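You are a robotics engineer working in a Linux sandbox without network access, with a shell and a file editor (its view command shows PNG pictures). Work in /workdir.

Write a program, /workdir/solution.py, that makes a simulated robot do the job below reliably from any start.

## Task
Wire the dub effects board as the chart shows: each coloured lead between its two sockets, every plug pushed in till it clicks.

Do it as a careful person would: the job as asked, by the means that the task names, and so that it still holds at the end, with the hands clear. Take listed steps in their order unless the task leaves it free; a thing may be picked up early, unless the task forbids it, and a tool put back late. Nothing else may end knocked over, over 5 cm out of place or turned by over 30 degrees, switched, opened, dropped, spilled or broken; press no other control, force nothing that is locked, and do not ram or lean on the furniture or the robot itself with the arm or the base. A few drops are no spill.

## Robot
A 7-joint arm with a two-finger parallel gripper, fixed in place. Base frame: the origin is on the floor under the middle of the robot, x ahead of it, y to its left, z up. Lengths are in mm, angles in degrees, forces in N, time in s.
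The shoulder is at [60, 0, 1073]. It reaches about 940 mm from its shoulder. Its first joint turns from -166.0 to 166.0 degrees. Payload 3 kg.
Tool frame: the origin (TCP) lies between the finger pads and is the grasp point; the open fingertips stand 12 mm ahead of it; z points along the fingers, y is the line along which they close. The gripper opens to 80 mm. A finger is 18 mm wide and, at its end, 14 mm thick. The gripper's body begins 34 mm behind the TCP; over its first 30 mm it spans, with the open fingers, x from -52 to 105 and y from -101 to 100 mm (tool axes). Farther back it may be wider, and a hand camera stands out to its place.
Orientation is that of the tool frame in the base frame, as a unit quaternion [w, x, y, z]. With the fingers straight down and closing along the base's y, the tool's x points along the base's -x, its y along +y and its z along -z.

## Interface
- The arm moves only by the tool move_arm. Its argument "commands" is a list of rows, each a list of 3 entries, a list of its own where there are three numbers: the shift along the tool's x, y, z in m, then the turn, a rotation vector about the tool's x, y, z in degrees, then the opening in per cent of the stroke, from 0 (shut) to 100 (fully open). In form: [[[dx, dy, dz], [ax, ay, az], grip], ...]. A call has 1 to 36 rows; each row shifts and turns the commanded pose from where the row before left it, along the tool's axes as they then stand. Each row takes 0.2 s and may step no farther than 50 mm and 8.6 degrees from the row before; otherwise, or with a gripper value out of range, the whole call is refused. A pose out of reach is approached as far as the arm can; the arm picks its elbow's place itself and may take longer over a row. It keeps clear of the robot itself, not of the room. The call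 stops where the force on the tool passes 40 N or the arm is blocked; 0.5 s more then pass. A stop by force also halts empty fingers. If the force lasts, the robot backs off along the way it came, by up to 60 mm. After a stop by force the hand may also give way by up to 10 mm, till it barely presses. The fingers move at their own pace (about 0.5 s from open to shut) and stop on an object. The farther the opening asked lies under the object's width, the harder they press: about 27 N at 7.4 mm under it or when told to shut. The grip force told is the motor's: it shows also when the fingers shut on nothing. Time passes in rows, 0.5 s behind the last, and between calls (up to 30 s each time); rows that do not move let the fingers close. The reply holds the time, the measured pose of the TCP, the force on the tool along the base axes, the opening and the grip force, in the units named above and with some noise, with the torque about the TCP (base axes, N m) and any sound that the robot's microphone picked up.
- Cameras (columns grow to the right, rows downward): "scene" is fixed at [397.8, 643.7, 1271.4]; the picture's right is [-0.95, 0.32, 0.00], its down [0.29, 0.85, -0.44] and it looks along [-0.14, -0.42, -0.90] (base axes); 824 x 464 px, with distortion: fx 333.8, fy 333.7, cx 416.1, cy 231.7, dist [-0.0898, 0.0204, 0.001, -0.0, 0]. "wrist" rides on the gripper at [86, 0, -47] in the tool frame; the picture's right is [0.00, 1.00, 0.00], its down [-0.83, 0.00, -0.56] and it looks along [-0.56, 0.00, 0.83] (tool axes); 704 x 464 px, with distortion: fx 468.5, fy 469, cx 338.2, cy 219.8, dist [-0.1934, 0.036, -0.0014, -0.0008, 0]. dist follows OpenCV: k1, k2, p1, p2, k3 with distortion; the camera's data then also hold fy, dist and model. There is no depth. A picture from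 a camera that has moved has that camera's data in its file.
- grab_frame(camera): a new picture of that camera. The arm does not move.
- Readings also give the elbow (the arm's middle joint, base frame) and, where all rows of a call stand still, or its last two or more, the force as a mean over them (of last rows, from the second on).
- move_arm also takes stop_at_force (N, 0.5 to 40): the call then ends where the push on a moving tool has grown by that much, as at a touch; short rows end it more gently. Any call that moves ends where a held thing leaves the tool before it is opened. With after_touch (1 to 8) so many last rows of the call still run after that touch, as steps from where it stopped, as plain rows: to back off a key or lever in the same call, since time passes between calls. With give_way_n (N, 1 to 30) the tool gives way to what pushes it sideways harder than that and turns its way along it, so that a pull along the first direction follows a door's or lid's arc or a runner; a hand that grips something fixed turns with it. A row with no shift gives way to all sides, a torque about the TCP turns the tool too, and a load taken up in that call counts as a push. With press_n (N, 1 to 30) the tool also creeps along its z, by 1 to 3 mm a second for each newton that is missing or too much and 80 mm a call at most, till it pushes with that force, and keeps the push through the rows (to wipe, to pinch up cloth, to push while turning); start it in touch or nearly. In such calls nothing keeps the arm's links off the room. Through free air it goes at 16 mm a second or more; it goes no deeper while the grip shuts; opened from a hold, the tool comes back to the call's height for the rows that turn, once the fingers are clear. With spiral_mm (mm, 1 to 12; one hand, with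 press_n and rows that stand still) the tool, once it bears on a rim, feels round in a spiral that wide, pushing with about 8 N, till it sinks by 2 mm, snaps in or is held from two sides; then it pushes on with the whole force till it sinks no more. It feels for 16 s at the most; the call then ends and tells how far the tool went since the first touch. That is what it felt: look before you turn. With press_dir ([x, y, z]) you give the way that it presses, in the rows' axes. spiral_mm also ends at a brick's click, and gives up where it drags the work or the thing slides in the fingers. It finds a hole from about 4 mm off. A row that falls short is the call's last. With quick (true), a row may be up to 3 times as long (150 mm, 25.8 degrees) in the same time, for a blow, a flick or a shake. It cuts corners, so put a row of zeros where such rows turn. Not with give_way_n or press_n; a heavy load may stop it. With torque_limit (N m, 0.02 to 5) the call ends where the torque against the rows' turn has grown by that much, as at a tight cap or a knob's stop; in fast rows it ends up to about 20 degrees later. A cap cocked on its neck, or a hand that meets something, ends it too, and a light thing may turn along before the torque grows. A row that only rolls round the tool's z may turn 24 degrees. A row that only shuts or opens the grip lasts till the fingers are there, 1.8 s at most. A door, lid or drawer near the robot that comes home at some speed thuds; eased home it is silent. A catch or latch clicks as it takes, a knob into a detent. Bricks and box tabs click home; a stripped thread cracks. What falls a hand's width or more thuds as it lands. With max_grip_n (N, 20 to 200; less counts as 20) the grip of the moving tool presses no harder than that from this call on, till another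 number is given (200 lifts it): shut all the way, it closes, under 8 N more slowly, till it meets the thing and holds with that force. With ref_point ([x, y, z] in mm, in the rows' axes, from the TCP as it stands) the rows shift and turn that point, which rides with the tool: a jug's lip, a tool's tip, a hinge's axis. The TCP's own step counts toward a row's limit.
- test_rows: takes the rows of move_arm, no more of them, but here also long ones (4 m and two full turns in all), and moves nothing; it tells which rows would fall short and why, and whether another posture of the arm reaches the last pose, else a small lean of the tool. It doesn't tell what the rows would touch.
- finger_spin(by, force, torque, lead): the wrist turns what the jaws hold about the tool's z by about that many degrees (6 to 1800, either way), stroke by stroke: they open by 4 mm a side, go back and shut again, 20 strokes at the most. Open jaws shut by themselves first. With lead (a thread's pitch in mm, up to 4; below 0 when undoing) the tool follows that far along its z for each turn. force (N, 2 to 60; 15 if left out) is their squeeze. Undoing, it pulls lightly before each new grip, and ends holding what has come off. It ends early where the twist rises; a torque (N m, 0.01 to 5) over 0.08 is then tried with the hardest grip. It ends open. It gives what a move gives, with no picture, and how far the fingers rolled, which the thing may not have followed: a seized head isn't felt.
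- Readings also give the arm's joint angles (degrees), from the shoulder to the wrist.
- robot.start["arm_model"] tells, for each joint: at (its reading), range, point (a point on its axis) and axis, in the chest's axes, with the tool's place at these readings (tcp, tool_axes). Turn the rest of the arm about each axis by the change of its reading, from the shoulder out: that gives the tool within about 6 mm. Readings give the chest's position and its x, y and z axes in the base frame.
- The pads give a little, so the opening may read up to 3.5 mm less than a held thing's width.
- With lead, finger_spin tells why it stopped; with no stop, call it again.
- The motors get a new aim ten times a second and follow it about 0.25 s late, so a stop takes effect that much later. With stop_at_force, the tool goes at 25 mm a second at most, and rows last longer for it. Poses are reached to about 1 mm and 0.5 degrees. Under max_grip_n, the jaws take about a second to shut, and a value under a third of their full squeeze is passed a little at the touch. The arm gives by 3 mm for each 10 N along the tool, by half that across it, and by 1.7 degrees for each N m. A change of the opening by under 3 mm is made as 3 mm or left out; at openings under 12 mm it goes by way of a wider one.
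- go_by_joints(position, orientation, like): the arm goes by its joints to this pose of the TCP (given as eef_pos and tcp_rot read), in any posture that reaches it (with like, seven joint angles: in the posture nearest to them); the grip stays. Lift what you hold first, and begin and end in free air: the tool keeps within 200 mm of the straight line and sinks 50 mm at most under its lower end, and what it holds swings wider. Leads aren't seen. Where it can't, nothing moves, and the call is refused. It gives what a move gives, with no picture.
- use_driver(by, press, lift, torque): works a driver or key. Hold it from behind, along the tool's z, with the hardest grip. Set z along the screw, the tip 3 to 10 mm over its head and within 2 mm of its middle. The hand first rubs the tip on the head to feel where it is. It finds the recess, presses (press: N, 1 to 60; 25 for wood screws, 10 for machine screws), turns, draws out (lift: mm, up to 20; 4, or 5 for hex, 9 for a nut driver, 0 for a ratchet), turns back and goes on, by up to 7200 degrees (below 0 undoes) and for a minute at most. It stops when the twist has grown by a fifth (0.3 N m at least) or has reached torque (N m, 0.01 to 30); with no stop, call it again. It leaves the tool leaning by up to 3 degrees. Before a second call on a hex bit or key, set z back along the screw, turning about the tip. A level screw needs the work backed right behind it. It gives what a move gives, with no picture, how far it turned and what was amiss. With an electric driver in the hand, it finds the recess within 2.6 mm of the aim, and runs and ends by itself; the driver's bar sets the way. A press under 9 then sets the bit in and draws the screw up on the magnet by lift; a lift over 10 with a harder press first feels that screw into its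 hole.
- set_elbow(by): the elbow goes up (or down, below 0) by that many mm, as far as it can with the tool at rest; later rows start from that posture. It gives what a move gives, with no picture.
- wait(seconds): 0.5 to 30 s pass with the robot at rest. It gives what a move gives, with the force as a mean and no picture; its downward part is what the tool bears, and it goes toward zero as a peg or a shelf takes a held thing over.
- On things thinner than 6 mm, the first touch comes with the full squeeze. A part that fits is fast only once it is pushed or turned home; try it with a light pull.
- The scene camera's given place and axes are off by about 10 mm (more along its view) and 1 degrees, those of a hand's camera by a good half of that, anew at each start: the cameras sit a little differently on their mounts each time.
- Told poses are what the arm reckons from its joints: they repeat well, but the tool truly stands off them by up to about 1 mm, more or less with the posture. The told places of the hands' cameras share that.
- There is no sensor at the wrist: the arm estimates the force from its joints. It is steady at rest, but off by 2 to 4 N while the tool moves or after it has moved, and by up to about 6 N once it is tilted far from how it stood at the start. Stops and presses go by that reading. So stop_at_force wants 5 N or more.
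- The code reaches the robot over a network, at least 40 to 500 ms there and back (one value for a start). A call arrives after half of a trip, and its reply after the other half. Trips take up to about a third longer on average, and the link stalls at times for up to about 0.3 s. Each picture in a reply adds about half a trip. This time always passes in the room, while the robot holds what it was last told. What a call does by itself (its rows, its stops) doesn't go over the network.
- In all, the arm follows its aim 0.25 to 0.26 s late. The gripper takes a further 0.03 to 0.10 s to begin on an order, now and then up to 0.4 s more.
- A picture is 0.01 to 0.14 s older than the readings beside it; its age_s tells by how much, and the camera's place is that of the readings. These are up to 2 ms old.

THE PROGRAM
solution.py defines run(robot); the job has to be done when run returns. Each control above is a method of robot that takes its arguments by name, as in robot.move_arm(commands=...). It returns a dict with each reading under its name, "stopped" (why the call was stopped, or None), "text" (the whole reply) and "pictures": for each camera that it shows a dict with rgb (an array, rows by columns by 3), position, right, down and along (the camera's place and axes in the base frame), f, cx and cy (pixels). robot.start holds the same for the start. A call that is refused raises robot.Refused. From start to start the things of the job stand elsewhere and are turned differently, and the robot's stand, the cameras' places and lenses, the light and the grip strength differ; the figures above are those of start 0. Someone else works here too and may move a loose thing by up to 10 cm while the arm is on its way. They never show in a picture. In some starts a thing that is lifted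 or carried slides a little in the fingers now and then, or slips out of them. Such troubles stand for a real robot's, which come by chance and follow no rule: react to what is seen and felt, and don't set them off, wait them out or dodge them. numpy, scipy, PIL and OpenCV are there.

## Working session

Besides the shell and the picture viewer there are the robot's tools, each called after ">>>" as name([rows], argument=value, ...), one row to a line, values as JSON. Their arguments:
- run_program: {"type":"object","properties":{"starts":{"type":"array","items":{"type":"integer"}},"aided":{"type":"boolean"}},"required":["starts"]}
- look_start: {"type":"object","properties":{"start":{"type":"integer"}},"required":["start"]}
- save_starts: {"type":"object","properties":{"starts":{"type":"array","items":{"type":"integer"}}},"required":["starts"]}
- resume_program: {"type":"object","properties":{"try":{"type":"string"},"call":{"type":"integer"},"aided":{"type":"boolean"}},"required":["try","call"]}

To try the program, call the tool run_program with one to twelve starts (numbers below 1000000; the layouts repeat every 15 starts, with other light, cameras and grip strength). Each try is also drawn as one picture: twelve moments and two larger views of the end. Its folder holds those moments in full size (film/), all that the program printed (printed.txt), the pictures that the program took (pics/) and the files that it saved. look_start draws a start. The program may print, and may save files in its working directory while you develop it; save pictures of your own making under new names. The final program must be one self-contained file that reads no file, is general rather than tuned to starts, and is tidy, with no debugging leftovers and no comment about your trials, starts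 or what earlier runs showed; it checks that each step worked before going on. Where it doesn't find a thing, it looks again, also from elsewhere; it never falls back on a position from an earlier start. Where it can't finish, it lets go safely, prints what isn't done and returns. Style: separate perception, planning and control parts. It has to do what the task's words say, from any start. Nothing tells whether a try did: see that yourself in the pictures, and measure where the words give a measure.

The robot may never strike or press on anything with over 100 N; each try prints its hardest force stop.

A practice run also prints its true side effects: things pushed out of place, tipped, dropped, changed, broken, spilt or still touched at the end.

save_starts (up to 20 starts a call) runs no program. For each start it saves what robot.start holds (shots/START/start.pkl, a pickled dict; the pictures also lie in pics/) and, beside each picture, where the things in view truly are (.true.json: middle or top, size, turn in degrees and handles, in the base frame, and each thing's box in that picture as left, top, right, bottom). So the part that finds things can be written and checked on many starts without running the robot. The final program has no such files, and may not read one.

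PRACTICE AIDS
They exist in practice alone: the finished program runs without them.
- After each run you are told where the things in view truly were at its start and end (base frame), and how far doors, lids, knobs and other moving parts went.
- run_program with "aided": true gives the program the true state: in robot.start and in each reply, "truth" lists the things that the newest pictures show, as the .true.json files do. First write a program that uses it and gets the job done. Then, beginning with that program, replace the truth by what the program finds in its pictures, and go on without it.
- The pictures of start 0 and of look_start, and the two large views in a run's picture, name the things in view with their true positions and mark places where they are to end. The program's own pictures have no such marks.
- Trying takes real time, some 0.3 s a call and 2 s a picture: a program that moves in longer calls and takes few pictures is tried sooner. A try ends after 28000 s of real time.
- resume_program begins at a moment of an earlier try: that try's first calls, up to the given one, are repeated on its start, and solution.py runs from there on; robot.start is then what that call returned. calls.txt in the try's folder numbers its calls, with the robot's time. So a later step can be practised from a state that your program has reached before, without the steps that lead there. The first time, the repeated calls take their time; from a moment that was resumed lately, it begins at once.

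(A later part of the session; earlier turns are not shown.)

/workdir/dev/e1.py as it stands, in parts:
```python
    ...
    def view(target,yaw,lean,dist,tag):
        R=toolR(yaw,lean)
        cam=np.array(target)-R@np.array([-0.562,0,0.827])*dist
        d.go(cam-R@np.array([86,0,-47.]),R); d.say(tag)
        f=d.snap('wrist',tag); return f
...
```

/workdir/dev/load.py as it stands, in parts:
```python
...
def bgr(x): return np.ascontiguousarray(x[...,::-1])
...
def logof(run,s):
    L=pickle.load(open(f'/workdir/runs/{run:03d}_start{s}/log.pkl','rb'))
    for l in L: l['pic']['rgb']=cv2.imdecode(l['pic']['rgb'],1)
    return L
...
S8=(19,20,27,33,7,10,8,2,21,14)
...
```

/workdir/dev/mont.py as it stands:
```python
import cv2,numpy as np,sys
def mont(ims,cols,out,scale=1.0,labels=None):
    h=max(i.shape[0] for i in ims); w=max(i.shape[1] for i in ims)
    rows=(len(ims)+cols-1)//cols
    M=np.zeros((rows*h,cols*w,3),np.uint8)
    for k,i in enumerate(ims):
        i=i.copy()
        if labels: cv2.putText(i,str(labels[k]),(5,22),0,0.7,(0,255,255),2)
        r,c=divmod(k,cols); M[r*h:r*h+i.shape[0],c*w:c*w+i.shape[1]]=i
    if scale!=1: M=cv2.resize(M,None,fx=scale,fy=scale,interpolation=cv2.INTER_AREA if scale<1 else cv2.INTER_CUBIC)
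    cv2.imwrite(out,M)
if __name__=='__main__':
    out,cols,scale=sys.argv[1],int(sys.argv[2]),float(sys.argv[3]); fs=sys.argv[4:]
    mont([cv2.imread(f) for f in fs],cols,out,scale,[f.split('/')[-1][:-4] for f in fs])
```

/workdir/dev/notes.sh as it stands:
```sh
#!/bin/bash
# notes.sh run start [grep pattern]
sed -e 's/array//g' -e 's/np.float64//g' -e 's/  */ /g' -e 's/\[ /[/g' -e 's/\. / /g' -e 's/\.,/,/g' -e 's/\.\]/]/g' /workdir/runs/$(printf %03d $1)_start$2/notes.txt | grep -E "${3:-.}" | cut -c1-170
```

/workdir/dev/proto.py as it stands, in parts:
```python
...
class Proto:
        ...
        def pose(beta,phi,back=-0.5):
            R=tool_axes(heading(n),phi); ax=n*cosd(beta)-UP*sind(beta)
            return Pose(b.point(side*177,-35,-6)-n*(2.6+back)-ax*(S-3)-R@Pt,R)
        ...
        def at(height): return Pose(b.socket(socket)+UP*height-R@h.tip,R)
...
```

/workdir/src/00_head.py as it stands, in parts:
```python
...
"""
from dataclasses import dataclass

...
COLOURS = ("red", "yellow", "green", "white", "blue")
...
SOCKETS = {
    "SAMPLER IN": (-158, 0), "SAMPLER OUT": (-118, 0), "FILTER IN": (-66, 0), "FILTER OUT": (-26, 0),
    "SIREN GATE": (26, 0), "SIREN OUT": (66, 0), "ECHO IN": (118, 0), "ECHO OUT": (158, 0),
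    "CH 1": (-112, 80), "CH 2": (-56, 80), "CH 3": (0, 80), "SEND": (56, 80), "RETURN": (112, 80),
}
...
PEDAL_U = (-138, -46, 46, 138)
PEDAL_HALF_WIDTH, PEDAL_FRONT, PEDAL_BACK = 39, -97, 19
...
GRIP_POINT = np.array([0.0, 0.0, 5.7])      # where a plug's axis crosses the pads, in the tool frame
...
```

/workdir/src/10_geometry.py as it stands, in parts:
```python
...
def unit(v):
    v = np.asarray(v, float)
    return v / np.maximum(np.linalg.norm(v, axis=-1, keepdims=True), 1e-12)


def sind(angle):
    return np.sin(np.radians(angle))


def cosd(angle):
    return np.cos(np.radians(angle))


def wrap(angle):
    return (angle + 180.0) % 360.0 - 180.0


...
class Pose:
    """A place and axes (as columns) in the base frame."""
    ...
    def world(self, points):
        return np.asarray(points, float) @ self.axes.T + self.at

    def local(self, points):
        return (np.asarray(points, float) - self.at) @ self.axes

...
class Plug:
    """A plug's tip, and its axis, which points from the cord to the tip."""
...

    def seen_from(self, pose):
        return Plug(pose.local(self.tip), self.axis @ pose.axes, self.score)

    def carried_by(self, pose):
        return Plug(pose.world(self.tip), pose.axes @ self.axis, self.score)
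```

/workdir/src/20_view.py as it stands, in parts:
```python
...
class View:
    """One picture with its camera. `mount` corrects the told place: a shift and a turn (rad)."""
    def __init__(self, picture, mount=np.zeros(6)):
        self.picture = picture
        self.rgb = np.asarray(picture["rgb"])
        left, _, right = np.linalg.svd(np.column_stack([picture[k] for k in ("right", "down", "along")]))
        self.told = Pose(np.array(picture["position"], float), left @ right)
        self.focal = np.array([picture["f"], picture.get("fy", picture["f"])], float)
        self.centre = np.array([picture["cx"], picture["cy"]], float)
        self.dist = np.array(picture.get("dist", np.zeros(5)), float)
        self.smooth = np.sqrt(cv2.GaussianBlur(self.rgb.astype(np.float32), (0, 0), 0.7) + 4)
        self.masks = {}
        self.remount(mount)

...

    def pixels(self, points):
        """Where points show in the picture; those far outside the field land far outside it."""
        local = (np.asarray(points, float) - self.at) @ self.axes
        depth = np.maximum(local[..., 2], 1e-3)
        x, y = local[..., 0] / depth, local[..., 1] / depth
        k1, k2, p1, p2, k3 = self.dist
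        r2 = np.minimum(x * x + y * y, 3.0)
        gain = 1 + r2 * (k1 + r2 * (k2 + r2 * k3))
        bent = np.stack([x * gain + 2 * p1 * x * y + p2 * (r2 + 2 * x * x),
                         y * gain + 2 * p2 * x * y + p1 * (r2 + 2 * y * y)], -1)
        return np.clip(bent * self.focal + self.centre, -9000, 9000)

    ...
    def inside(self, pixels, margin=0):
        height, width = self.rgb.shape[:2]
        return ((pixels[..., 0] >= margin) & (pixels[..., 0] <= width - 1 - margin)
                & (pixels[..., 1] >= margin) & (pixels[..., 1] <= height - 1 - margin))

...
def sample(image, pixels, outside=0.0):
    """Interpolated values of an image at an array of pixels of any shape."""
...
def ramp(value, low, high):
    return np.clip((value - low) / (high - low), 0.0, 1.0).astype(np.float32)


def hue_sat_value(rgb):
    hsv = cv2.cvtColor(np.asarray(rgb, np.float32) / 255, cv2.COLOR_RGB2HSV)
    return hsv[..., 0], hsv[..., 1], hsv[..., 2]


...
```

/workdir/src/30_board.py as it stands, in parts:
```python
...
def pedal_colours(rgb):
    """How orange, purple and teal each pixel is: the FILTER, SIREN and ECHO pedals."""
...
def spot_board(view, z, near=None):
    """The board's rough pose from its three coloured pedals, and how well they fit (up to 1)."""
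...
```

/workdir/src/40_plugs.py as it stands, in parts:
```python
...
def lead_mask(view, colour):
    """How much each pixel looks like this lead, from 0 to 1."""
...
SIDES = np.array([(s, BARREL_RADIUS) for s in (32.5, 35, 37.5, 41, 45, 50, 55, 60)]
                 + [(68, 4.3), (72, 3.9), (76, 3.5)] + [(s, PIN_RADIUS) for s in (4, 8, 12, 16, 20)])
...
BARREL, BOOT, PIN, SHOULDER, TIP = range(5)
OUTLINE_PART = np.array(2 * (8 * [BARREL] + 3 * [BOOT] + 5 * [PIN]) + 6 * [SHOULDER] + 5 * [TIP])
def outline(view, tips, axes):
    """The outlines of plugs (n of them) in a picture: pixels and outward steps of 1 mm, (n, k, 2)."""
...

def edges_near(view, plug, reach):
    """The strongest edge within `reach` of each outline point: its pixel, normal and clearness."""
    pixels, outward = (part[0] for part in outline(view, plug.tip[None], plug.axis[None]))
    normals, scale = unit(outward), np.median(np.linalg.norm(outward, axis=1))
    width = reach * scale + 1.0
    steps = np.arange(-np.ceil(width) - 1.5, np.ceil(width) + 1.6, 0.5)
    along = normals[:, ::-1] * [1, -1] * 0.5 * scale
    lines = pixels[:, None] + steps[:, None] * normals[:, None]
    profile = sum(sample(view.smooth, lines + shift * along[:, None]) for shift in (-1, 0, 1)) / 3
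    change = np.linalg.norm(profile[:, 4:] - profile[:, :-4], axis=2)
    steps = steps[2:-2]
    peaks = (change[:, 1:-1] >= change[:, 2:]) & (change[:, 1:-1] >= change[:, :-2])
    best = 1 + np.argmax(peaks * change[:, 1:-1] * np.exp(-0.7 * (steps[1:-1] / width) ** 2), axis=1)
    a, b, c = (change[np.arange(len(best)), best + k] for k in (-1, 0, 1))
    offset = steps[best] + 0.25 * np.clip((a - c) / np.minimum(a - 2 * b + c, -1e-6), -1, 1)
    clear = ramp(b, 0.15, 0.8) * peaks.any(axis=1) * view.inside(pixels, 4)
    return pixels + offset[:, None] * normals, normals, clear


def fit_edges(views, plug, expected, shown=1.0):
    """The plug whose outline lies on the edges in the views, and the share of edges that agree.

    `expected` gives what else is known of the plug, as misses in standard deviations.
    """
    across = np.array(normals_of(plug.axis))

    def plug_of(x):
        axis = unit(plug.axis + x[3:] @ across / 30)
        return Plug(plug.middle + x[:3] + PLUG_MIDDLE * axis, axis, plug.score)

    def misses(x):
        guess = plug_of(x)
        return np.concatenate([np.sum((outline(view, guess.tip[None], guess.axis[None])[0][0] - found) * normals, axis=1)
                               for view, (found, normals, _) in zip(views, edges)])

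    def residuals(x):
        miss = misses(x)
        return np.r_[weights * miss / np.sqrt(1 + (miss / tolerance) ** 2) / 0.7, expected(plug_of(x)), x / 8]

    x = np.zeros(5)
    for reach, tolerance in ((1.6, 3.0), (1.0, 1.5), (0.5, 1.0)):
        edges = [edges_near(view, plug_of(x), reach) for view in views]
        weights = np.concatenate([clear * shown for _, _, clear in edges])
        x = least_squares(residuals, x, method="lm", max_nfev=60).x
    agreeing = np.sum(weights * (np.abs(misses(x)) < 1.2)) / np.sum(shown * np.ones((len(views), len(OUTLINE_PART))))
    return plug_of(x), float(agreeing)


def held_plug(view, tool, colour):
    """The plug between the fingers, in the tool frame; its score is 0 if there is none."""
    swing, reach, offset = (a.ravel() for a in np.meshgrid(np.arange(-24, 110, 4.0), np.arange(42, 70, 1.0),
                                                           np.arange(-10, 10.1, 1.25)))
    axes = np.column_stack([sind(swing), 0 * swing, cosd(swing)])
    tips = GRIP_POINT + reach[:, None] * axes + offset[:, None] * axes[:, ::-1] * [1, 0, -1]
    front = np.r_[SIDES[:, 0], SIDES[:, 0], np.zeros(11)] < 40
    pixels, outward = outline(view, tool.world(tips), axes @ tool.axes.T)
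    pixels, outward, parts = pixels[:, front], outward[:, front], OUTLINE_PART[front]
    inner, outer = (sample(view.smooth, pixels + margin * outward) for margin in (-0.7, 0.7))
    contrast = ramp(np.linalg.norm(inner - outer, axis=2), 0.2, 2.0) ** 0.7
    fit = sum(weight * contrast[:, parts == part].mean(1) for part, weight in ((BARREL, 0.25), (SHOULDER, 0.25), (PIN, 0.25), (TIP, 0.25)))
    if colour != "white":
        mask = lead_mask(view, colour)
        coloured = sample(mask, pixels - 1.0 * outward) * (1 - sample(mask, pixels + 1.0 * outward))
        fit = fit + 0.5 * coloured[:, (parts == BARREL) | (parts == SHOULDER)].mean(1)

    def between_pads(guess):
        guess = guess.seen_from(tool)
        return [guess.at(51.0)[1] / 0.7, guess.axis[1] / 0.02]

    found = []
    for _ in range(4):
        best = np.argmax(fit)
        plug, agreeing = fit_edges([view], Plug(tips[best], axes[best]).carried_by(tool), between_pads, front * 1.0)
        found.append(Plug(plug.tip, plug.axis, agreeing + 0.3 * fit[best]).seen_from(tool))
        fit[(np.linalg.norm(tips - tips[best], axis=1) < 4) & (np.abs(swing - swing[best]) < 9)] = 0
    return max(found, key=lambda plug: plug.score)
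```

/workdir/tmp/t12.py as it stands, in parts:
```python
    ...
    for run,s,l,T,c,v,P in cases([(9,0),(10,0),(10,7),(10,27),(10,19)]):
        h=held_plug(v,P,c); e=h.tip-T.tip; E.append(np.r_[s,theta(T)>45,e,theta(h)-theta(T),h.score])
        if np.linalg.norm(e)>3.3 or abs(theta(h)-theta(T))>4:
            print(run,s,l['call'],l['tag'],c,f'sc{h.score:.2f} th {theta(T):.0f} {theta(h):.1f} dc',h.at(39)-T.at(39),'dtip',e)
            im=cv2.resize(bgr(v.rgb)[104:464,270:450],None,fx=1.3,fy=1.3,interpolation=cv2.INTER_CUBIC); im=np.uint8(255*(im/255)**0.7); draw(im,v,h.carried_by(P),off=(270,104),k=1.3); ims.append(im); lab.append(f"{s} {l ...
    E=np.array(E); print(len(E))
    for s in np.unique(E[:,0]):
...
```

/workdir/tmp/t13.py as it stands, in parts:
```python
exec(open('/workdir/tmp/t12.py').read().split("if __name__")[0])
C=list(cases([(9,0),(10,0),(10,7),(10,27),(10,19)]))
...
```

View /workdir/tmp/a.png

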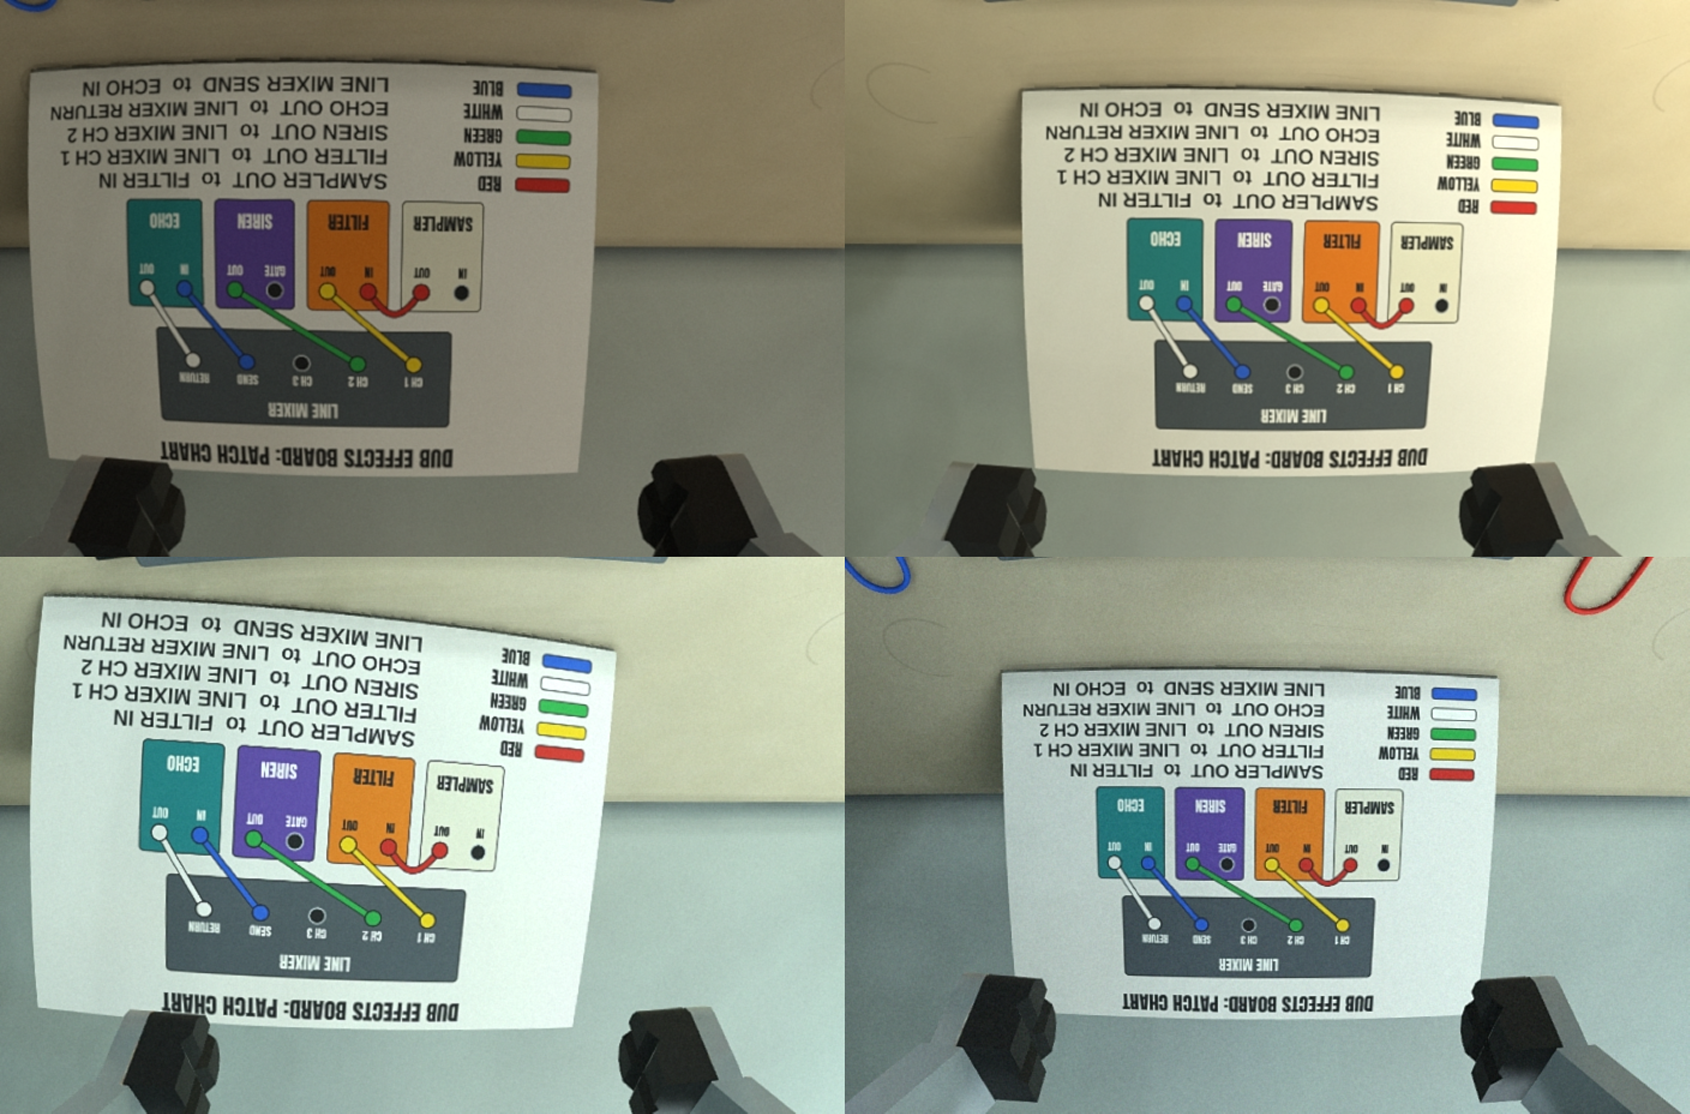

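```bash
cd /workdir && cat > src/35_chart.py <<'EOF'

# --------------------------------------------------------------------- perception: the chart

LEAD_HUES = {"red": (4, 10, 16), "yellow": (52, 9, 16), "green": (131, 14, 24), "blue": (220, 12, 20)}


def diagram_pixels(view, places):
    """Where places (u, v) show in the chart's plan of the board; None if the plan isn't in view."""
    blobs = []
    for mask in np.moveaxis(pedal_colours(view.rgb), 2, 0):
        solid = cv2.morphologyEx(np.uint8(mask > 0.5), cv2.MORPH_OPEN, np.ones((3, 3), np.uint8))
        rims = cv2.findContours(solid, cv2.RETR_EXTERNAL, cv2.CHAIN_APPROX_NONE)[0]
        rim = max(rims, key=cv2.contourArea, default=None)
        if rim is None or cv2.contourArea(rim) < 800:
            return None
        rays = view.rays(rim[:, 0]) @ view.axes
        blobs.append(rays[:, :2] / rays[:, 2:])
    along = unit(blobs[2].mean(0) - blobs[0].mean(0))
    across = np.array([along[1], -along[0]])
    plan, seen = [], []
    for u, blob in zip(PEDAL_U[1:], blobs):
        for side in (-1, 1):
            for end, v in ((-1, PEDAL_FRONT), (1, PEDAL_BACK)):
                plan.append((u + side * (PEDAL_HALF_WIDTH - 2), v - 2 * end))
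                seen.append(blob[np.argmax(blob @ (side * along + end * across))])
    mapping = cv2.findHomography(np.array(plan, float), np.array(seen))[0]
    if mapping is None:
        return None
    rays = np.column_stack([places, np.ones(len(places))]) @ mapping.T
    return view.pixels(view.at + (rays / rays[:, 2:]) @ view.axes.T)


def read_chart(view):
    """{colour: its two sockets} from the dots in the chart's plan; None unless it reads clearly."""
    pixels = diagram_pixels(view, np.array(list(SOCKETS.values()), float))
    if pixels is None or not view.inside(pixels, 5).all():
        return None
    dots = sample(cv2.medianBlur(view.rgb, 5), pixels)
    hue, sat, value = (part[0] for part in hue_sat_value(dots[None]))
    lit = value > 0.45 * value.max()
    marked = {colour: lit & (sat > 0.4) & (np.abs(wrap(hue - middle)) < widest)
              for colour, (middle, _, widest) in LEAD_HUES.items()}
    marked["white"] = lit & (sat < 0.3) & (value > 0.75 * value.max())
    wiring = {colour: [name for name, on in zip(SOCKETS, marked[colour]) if on] for colour in COLOURS}
    return wiring if all(len(pair) == 2 for pair in wiring.values()) else None
EOF
cat > tmp/t14.py <<'EOF'
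exec(open('/workdir/dev/load.py').read())
ims=[]
for s in S8:
    l=[l for l in logof(8,s) if l['tag']=='chart'][0]; v=View(l['pic']); w=read_chart(v)
    px=diagram_pixels(v,np.array(list(SOCKETS.values()),float))
    h,sa,va=(p[0] for p in hue_sat_value(sample(cv2.medianBlur(v.rgb,5),px)[None]))
    print(s,w is not None and w=={'red': ['SAMPLER OUT', 'FILTER IN'], 'yellow': ['FILTER OUT', 'CH 1'], 'green': ['SIREN OUT', 'CH 2'], 'white': ['ECHO OUT', 'RETURN'], 'blue': ['ECHO IN', 'SEND']},h.round(),(sa*100).round(),(100*va/va.max()).round())
    c=np.int32(px.mean(0)); im=cv2.resize(bgr(v.rgb)[c[1]-70:c[1]+70,max(0,c[0]-170):c[0]+170],None,fx=1.6,fy=1.6)
    for q in px: cv2.circle(im,tuple(np.int32((q-[max(0,c[0]-170),c[1]-70]+.5)*1.6)),2,(255,0,255),-1)
    ims.append(im)
mont(ims,3,'tmp/a.png',1)
EOF
python3 tmp/t14.py
```

```text
19 True [ 60.   4.   4.  49.  60. 129. 221.  52.  49. 129.  60. 220.  52.] [ 9. 83. 82. 90. 14. 70. 76. 11. 90. 70. 10. 75. 11.] [ 15.  85.  85.  97.  15.  66.  78.  93. 100.  68.  14.  77.  95.]
20 True [ 72.   4.   5.  49.  72. 129. 220.  63.  50. 128.  75. 221.  60.] [11. 79. 80. 87. 12. 68. 73. 11. 85. 66. 10. 72. 11.] [ 19.  86.  84.  97.  17.  64.  72.  90. 100.  67.  17.  73.  90.]
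27 True [165.   4.   3.  56. 188. 136. 219. 157.  56. 135. 180. 220. 154.] [15. 73. 73. 81. 17. 72. 78. 10. 81. 70. 15. 77.  9.] [ 22.  83.  82.  94.  20.  73.  86.  96.  95.  74.  19.  89. 100.]
33 True [187.   3.   2.  55. 189. 137. 221. 171.  55. 136. 195. 221. 171.] [20. 71. 72. 82. 17. 72. 79.  9. 72. 68. 18. 77.  9.] [ 21.  82.  83.  98.  19.  70.  87.  99.  76.  70.  20.  90. 100.]
7 True [ 60.   4.   4.  50.  80. 130. 221.  69.  50. 129.  60. 221.  66.] [ 5. 79. 79. 87.  9. 69. 75. 10. 86. 67.  6. 73. 10.] [ 18.  86.  84.  99.  16.  64.  74.  94. 100.  68.  16.  75.  92.]
10 True [ 80.   4.   4.  51.  80. 129. 220.  66.  51. 129.  80. 220.  69.] [ 8. 79. 79. 87.  9. 69. 74. 10. 87. 69.  9. 74. 11.] [ 18.  86.  85.  99.  17.  69.  80. 100.  95.  66.  16.  77.  96.]
8 True [ 72.   5.   5.  50.  84. 128. 219.  62.  50. 128.  72. 219.  60.] [14. 81. 81. 88. 15. 69. 73. 13. 88. 69. 16. 72. 13.] [ 18.  86.  84.  99.  17.  68.  76.  97. 100.  69.  16.  74.  96.]
2 True [ 60.   5.   5.  50.  70. 126. 219.  62.  50. 127.  60. 219.  60.] [12. 81. 81. 89. 19. 69. 74. 15. 88. 68. 16. 73. 14.] [ 17.  84.  84.  97.  16.  66.  72.  93. 100.  69.  16.  73.  95.]
21 True [ 90.   4.   4.  52. 105. 130. 219.  78.  52. 129.  90. 219.  72.] [11. 78. 79. 87. 12. 70. 75. 11. 86. 69.  6. 74. 11.] [ 19.  87.  86.  99.  18.  70.  78.  96. 100.  71.  16.  78.  95.]
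14 True [165.   3.   3.  52. 150. 132. 220. 115.  52. 132. 150. 220. 107.] [11. 77. 77. 86.  6. 72. 78.  7. 84. 70.  6. 78.  7.] [ 19.  85.  82.  95.  16.  69.  84. 100. 100.  71.  16.  83. 100.]
```

View /workdir/tmp/a.png

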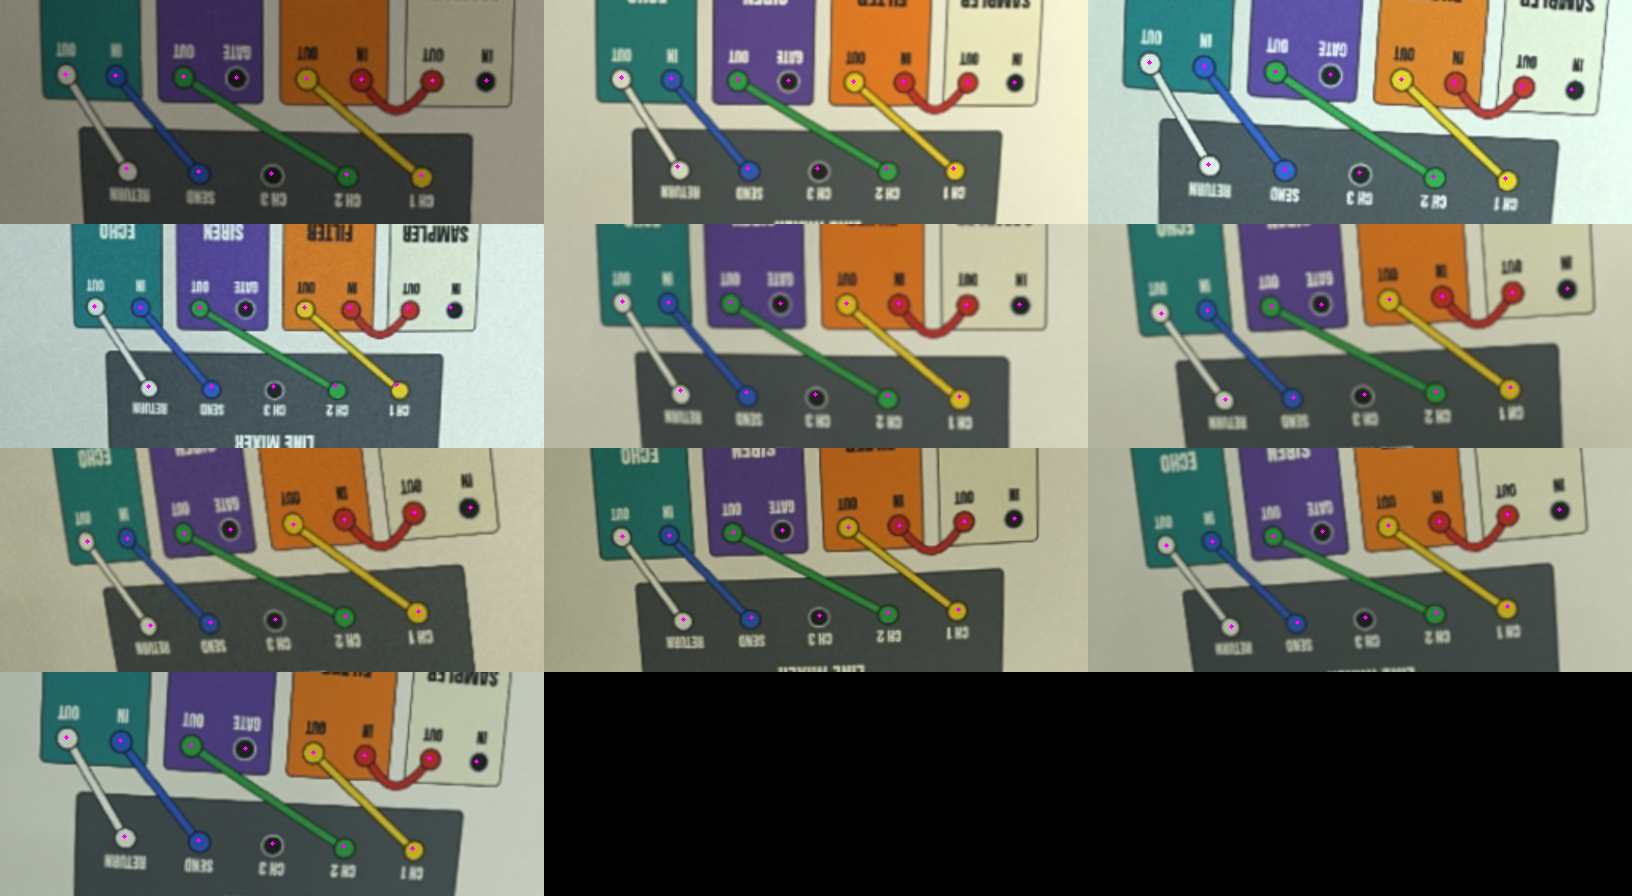

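```bash
cd /workdir && python3 - <<'EOF'
import re
p='src/35_chart.py'; t=open(p).read()
t=t.replace('''    dots = sample(cv2.medianBlur(view.rgb, 5), pixels)
''','''    rgb = cv2.GaussianBlur(view.rgb, (0, 0), 0.8)
    nearby = pixels[:, None] + np.mgrid[-4:5, -4:5].reshape(2, -1).T
    uneven = sample(cv2.morphologyEx(rgb, cv2.MORPH_GRADIENT, np.ones((7, 7), np.uint8)), nearby).sum(axis=2)
    dots = sample(rgb, nearby[np.arange(len(pixels)), np.argmin(uneven, axis=1)])
''').replace("view.inside(pixels, 5)","view.inside(pixels, 10)")
open(p,'w').write(t)

p='src/20_view.py'; t=open(p).read()
t=t.replace('''        self.masks = {}
''','''        self.linear = cv2.GaussianBlur((self.rgb.astype(np.float32) / 255) ** 2.2, (0, 0), 0.7)
        self.masks = {}
''').replace('''    def pixels(self, points):''','''    def seen_from(self, pose):
        """The same picture with its camera placed in another frame."""
        view = copy(self)
        view.at, view.axes = pose.local(self.at), pose.axes.T @ self.axes
        return view

    def pixels(self, points):''')
open(p,'w').write(t)
p='src/00_head.py'; t=open(p).read()
t=t.replace("from dataclasses import dataclass","from copy import copy\nfrom dataclasses import dataclass")
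open(p,'w').write(t)

p='src/40_plugs.py'; t=open(p).read()
t=t.replace('''LEAD_HUES = {"red": (4, 10, 16), "yellow": (52, 9, 16), "green": (131, 14, 24), "blue": (220, 12, 20)}


''','')
a=t.index('def edges_near'); b=t.index('def fit_edges')
t=t[:a]+'''def edges_near(view, plug, reach):
    """The strongest edge within `reach` of each outline point: its pixel, normal and clearness."""
    pixels, outward = (part[0] for part in outline(view, plug.tip[None], plug.axis[None]))
    normals, scale = unit(outward), np.median(np.linalg.norm(outward, axis=1))
    width = reach * scale + 1.0
    steps = np.arange(-np.ceil(width) - 2.5, np.ceil(width) + 2.6, 0.5)
    along = normals[:, ::-1] * [1, -1] * 0.5 * scale
    lines = pixels[:, None] + steps[:, None] * normals[:, None]

    def change_in(image):
        profile = sum(sample(image, lines + shift * along[:, None]) for shift in (-1, 0, 1)) / 3
        return np.linalg.norm(profile[:, 4:] - profile[:, :-4], axis=2)

    change, steps, each = change_in(view.smooth), steps[2:-2], np.arange(len(pixels))
    peaks = (change[:, 3:-3] >= change[:, 4:-2]) & (change[:, 3:-3] >= change[:, 2:-4])
    best = 3 + np.argmax(peaks * change[:, 3:-3] * np.exp(-0.7 * (steps[3:-3] / width) ** 2), axis=1)
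    clear = ramp(change[each, best], 0.15, 0.8) * peaks.any(axis=1) * view.inside(pixels, 4)
    change = change_in(view.linear)     # blur mixes light, so only here is an edge steepest at its true place
    best += np.argmax([change[each, best + k] for k in range(-2, 3)], axis=0) - 2
    a, b, c = (change[each, best + k] for k in (-1, 0, 1))
    offset = steps[best] + 0.25 * np.clip((a - c) / np.minimum(a - 2 * b + c, -1e-9), -1, 1)
    return pixels + offset[:, None] * normals, normals, clear


'''+t[b:]
a=t.index('def held_plug')
t=t[:a]+'''def held_plug(views, colour):
    """The plug between the fingers, from views in the tool frame that differ in their background."""
    swing, reach, offset = (a.ravel() for a in np.meshgrid(np.arange(-32, 116, 3.0), np.arange(38, 70, 1.0),
                                                           np.arange(-11, 11.1, 1.0)))
    axes = np.column_stack([sind(swing), 0 * swing, cosd(swing)])
    tips = GRIP_POINT + reach[:, None] * axes + offset[:, None] * axes[:, ::-1] * [1, 0, -1]
    front = np.r_[SIDES[:, 0], SIDES[:, 0], np.zeros(11)] < 40
    pixels, outward = outline(views[0], tips, axes)
    pixels, outward, parts = pixels[:, front], outward[:, front], OUTLINE_PART[front]
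    contrasts = []
    for view in views:
        inner, outer = (sample(view.smooth, pixels + margin * outward) for margin in (-0.7, 0.7))
        contrasts.append(ramp(np.linalg.norm(inner - outer, axis=2), 0.2, 2.0) ** 0.7)
    contrast = (np.mean(contrasts, axis=0) + np.min(contrasts, axis=0)) / 2
    fit = sum(weight * contrast[:, parts == part].mean(1)
              for part, weight in ((BARREL, 0.25), (SHOULDER, 0.25), (PIN, 0.35), (TIP, 0.15)))
    if colour != "white":
        mask = sum(lead_mask(view, colour) for view in views) / len(views)
        coloured = sample(mask, pixels - outward) * (1 - sample(mask, pixels + outward))
        fit += 0.5 * coloured[:, (parts == BARREL) | (parts == SHOULDER)].mean(1)

    def between_pads(guess):
        return [guess.at(51.0)[1] / 0.7, guess.axis[1] / 0.02]

    found = []
    for _ in range(4):
        best = np.argmax(fit)
        plug, agreeing = fit_edges(views, Plug(tips[best], axes[best]), between_pads, front * 1.0)
        found.append(Plug(plug.tip, plug.axis, agreeing + 0.3 * fit[best]))
        fit[(np.linalg.norm(tips - tips[best], axis=1) < 4) & (np.abs(swing - swing[best]) < 9)] = 0
    return max(found, key=lambda plug: plug.score)
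'''
open(p,'w').write(t)
p='tmp/t12.py'; t=open(p).read()
t=t.replace("h=held_plug(v,P,c)","h=held_plug([v.seen_from(P)],c)").replace("            print(run","            0 and print(run").replace("print(len(E))","print(len(E),len(ims))")
open(p,'w').write(t)
EOF
python3 tmp/t14.py | cut -c1-10 | tr '\n' ' '; time python3 tmp/t12.py
```

```text
19 True [  20 True [  27 True [1 33 False [ 7 True [ 6 10 True [  8 True [ 7 2 True [ 6 21 True [  14 True [1 136 28
0.0 0 32 [-0.33  0.1   0.18  0.59  1.32] [0.28 0.58 0.55 0.48 0.16]
0.0 1 20 [-0.47 -0.4   0.46 -1.04  1.32] [0.66 0.58 0.72 0.77 0.1 ]
7.0 0 20 [-0.09  0.33  0.3   1.06  1.29] [1.65 0.21 0.53 1.54 0.12]
7.0 1 10 [-0.84 -0.15  0.11 -0.85  1.3 ] [1.03 0.43 1.61 1.66 0.14]
19.0 0 16 [-0.35  0.26  0.35  0.52  1.31] [0.63 0.45 0.76 0.41 0.15]
19.0 1 8 [ 0.24  0.11 -1.02  0.84  1.22] [0.36 0.47 1.33 2.44 0.18]
27.0 0 20 [-0.55  0.04 -0.35  0.75  1.32] [1.37 0.48 0.64 1.09 0.16]
27.0 1 10 [-1.16  0.06 -0.85 -0.35  1.31] [0.31 0.39 2.18 2.22 0.04]
real	1m14.365s
user	1m10.958s
sys	0m4.827s
```

```bash
cd /workdir && python3 - <<'EOF'
p='src/35_chart.py'; t=open(p).read()
a=t.index('    rgb = cv2.GaussianBlur(view.rgb, (0, 0), 0.8)'); b=t.index('    hue, sat, value')
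t=t[:a]+'    dots = sample(cv2.medianBlur(view.rgb, 5), pixels)\n'+t[b:]
a=t.index('    mapping = cv2'); b=t.index('def read_chart')
t=t[:a]+'''    _, spin, shift = cv2.solvePnP(np.array(plan, float), np.array(seen), np.eye(3), None)
    diagram = Pose(view.at + view.axes @ shift.ravel(), view.axes @ cv2.Rodrigues(spin)[0])
    return view.pixels(diagram.world(np.column_stack([places, np.zeros(len(places))])))


'''+t[b:]
t=t.replace("v - 2 * end))","v - 2 * end, 0))")
open(p,'w').write(t)
EOF
python3 tmp/t14.py | cut -c1-10 | tr '\n' ' '
```

```text
19 False [ 20 False [ 27 False [ 33 False [ 7 False [  10 False [ 8 False [  2 False [  21 False [ 14 False [ 
```

View /workdir/tmp/a.png

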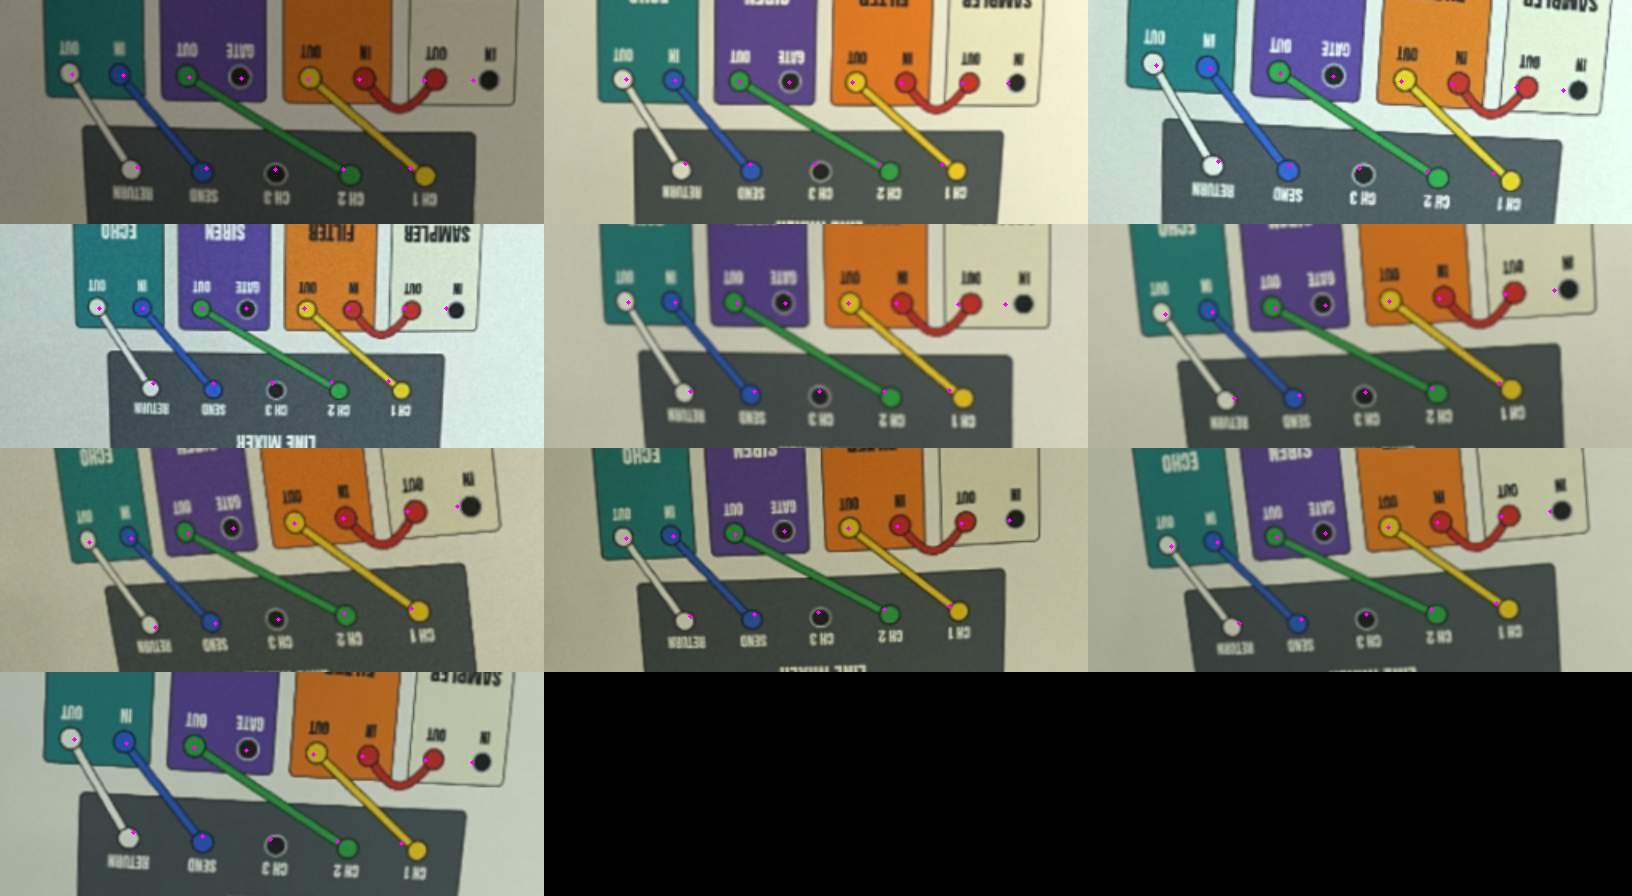

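```bash
cd /workdir && python3 - <<'EOF'
p='src/35_chart.py'; t=open(p).read()
a=t.index('    _, spin, shift'); b=t.index('def read_chart')
t=t[:a]+'''    mapping = cv2.findHomography(np.array(plan, float), np.array(seen))[0]
    if mapping is None:
        return None
    rays = np.column_stack([places, np.ones(len(places))]) @ mapping.T
    return view.pixels(view.at + (rays / rays[:, 2:]) @ view.axes.T)


'''+t[b:]
t=t.replace("v - 2 * end, 0))","v - 2 * end))")
open(p,'w').write(t)
EOF
python3 tmp/t14.py | cut -c1-10 | tr '\n' ' '
cat > tmp/t15.py <<'EOF'
exec(open('/workdir/dev/load.py').read())
st=pickle.load(open('shots/0/start.pkl','rb'))
print([k for k in st]); print(st['arm_model'])
for s in range(15):
    st=pickle.load(open(f'shots/{s}/start.pkl','rb')); T=json.load(open(glob.glob(f'shots/{s}/**/*scene.true.json',recursive=True)[0]))
    b,f=spot_board(View(st['pictures']['scene']),770)
    T=T if isinstance(T,list) else T['things']
    print(s,b.at.round(),b.yaw,' '.join(f"{t['name'][0]}{b.local(t['centre'])[:2].round().astype(int)}" for t in T if t['name'].endswith('plug')))
print(set(t['name'] for t in T))
EOF
python3 tmp/t15.py; cat runs/010_start0/calls.txt | sed -n 1,3p | cut -c1-200
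```

```text
19 True [  20 True [  27 True [1 33 True [1 7 True [ 6 10 True [  8 True [ 7 2 True [ 6 21 True [  14 True [1 ['stopped', 'text', 'time', 'eef_pos', 'tcp_rot', 'contact_force', 'wrist_torque', 'finger_gap', 'finger_force', 'joint angles', 'elbow', 'chest position', 'chest axes', 'pictures', 'arm_model']
{'at': [72.36, -16.52, 1.47, 149.3, 0.57, 47.22, 73.36], 'range': [[-164.0, 164.0], [-99.0, 99.0], [-164.0, 164.0], [6.0, 174.0], [-164.0, 164.0], [-33.0, 179.0], [-209.0, 119.0]], 'point': [[60.0, 0.0, 0.0], [60.0, 0.0, 0.0], [32.8, -85.6, 303.0], [54.7, -9.6, 326.4], [150.6, 314.3, 126.1], [150.6, 314.3, 126.1], [175.7, 398.7, 19.1]], 'axis': [[0.0, 0.0, 1.0], [-0.953, 0.3031, 0.0], [-0.0862, -0.271, 0.9587], [-0.9601, 0.2795, -0.0073], [0.2099, 0.7032, -0.6792], [-0.9582, 0.286, 0.0], [0.0, -0.0001, -1.0]], 'slides': [False, False, False, False, False, False, False], 'tcp': [175.7, 398.7, -80.9], 'tool_axes': [[-1.0, -0.0005, 0.0], [-0.0005, 1.0, -0.0001], [0.0, -0.0001, -1.0]]}
0 [415. 439. 770.] 316.0 g[-470  -57] g[-433  -73] w[-369  -10] w[-330  -15] r[-273  -17] r[-242  -41] b[211 -85] b[251 -81] y[ 308 -114] y[ 348 -118]
1 [435. 308. 770.] 316.0 g[-472   55] g[-437   75] w[-358   74] w[-320   82] r[-285  -16] r[-246  -16] b[195  31] b[235  26] y[338  53] y[375  36]
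2 [445. 340. 770.] 316.0 g[-491   76] g[-457   55] w[-357  -57] w[-325  -71] r[-247  -43] r[-207  -57] b[231 -87] b[ 268 -103] y[352  32] y[392  34]
3 [438. 342. 770.] 312.0 g[-474  -76] g[-439  -57] w[-361  -67] w[-322  -65] r[-260   16] r[-219   17] b[253  16] b[292  18] y[355 -62] y[391 -80]
4 [415. 432. 770.] 316.0 g[-458   43] g[-422   26] w[-380  -69] w[-341  -79] r[-263  -27] r[-223  -31] b[229 -20] b[269 -18] y[338 -24] y[377 -21]
5 [456. 316. 770.] 316.0 g[-516   71] g[-480   54] w[-412  -95] w[-372  -97] r[-281  -75] r[-242  -83] b[188 -89] b[228 -97] y[343 -60] y[379 -43]
6 [414. 300. 770.] 312.0 g[-499    4] g[-459    6] w[-361  -80] w[-321  -99] r[-251  -54] r[-220  -48] b[225  37] b[259  60] y[369 -87] y[400 -62]
7 [451. 411. 770.] 316.0 g[-449  -40] g[-410  -51] w[-362  -93] w[-325  -79] r[-244  -61] r[-205  -54] b[215 -86] b[254 -94] y[375  -1] y[413 -12]
8 [516. 334. 770.] 316.0 g[-489   56] g[-449   51] w[-381   16] w[-339    8] r[-280  -26] r[-244   -4] b[224   2] b[261  17] y[350 -82] y[386 -63]
9 [332. 366. 770.] 316.0 g[-456   21] g[-416   20] w[-364  -37] w[-325  -28] r[-243  -79] r[-204  -84] b[206 -82] b[247 -82] y[352   4] y[391  14]
10 [461. 457. 770.] 316.0 g[-481  -76] g[-443  -86] w[-393   20] w[-359   -6] r[-308   10] r[-272   15] b[219  36] b[259  29] y[309 -94] y[349 -91]
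11 [406. 364. 770.] 316.0 g[-449  -75] g[-414  -55] w[-364  -60] w[-324  -60] r[-254   51] r[-223   25] b[221 -46] b[261 -43] y[359 -97] y[395 -79]
12 [468. 436. 770.] 312.0 g[-423  -99] g[-383 -101] w[-346  -39] w[-306  -35] r[-253 -103] r[-214 -107] b[240  11] b[277  -3] y[351  29] y[387  14]
13 [402. 389. 770.] 316.0 g[-437 -101] g[-399  -91] w[-332  -80] w[-292  -78] r[-228 -102] r[-188  -99] b[243 -71] b[282 -59] y[337 -19] y[375 -31]
14 [513. 331. 770.] 316.0 g[-440  -33] g[-402  -22] w[-348  -44] w[-308  -47] r[-268   12] r[-228   14] b[207 -82] b[245 -76] y[355 -98] y[393 -84]
{'red plug', 'red patch lead', 'green plug', 'white plug', 'blue patch lead', 'yellow patch lead', 'blue plug', 'white patch lead', 'yellow plug', 'green patch lead'}
1 2.5 s move_arm
2 2.8 s grab_frame
3 4.7 s move_arm
```

```bash
cd /workdir && df -h /workdir | tail -1; du -sh runs; dev/notes.sh 10 7 "pivoted|pushed|more|spiral" | cut -c1-260 | head -12; grep -h "spiral" runs/010_*/notes.txt | sed 's/.*\] stopped/stopped/' | sort | uniq -c | cut -c1-220; grep -h "left the" runs/010_*/notes.txt | cut -c1-300 | head -3; cat runs/010_start19/printed.txt | head
```

```text
/dev/vda        252G  2.4G   79G   3% /
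826M	runs
[27] pivoted: t37.9 uvz [-196.29 -34.09 816.9 ] F [-3.4 2.7 -0.3] gap 13.8 q [68 29 2 118 -27 46 -44] 
[42] pushed: t57.8 uvz [-109.69 0.54 802 ] F [-4.4 -2.5 12.1] gap 13.8 q [46 29 10 125 6 26 -86] 
[43] more: t58.6 uvz [-109.55 0.54 799.9 ] F [-2.3 -4.2 12.6] gap 13.8 q [46 29 10 124 6 26 -86] snap
[70] pivoted: t103.0 uvz [-197.63 -35.15 816.1 ] F [-6.2 5 1.4] gap 14.0 q [40 34 32 116 -46 53 -32] 
[81] spiral: t116.6 uvz [-61.89 0.15 796.3 ] F [-1.1 -1.4 3.1] gap 14.0 q [20 33 30 124 -26 29 -66] stopped in row 5: it sank and bears again, or is held from two sides; 
[106] pivoted: t152.2 uvz [197.15 -35.1 817.9 ] F [5.8 -6.7 0.9] gap 14.0 q [4 28 18 122 14 40 54] 
[121] pushed: t172.3 uvz [111.84 0.2 798.2 ] F [-1.3 0 9.3] gap 14.0 q [25 29 10 124 -21 27 97] snap
[148] pivoted: t211.4 uvz [197.92 -34.89 814.3 ] F [6.5 -6.4 1.7] gap 14.0 q [30 28 -9 120 32 44 42] 
[158] pushed: t222.8 uvz [51.26 79.92 795.2 ] F [0.1 -4.4 9.9] gap 14.0 q [51 38 -9 108 1 34 88] snap
[182] pivoted: t257.1 uvz [-198.76 -35.58 816.4 ] F [-7.9 4.7 2.4] gap 14.0 q [53 30 18 117 -37 48 -37] 
[198] pushed: t284.6 uvz [151.58 0.51 797.6 ] F [-1.9 -4.4 11.6] gap 14.0 q [32 30 -0 123 -18 26 92] 
[199] more: t285.4 uvz [151.8 0.44 795.2 ] F [-1.4 -3.7 12.1] gap 14.0 q [32 30 -1 123 -18 26 92] snap
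      1 [224] spiral: t386.2 uvz [104.08  85.13 834.  ] F [-1.7  0.5  6. ] gap 13.9 q [ 80.  44. -42. 106.  39.  46.  62.]  
      1 [389] spiral: t665.4 uvz [-245.     24.68  834.5 ] F [ 0.6 -0.8  1.3] gap 13.6 q [128.  99. -94.  93.  98. 101. 119.]  
      4 stopped in row 5: it sank and bears again, or is held from two sides; the commanded pose is now the measured one snap
[69] pivoted: t117.7 uvz [-195.98  -35.32  821.7 ] F [-0.1  0.6  0.3] gap 0.0 q [ 67.  32.   9. 112. -29.  51. -39.] stopped in row 31: the held thing left the tool; the commanded pose is now the measured one 
white failed AssertionError('lost') 185
```

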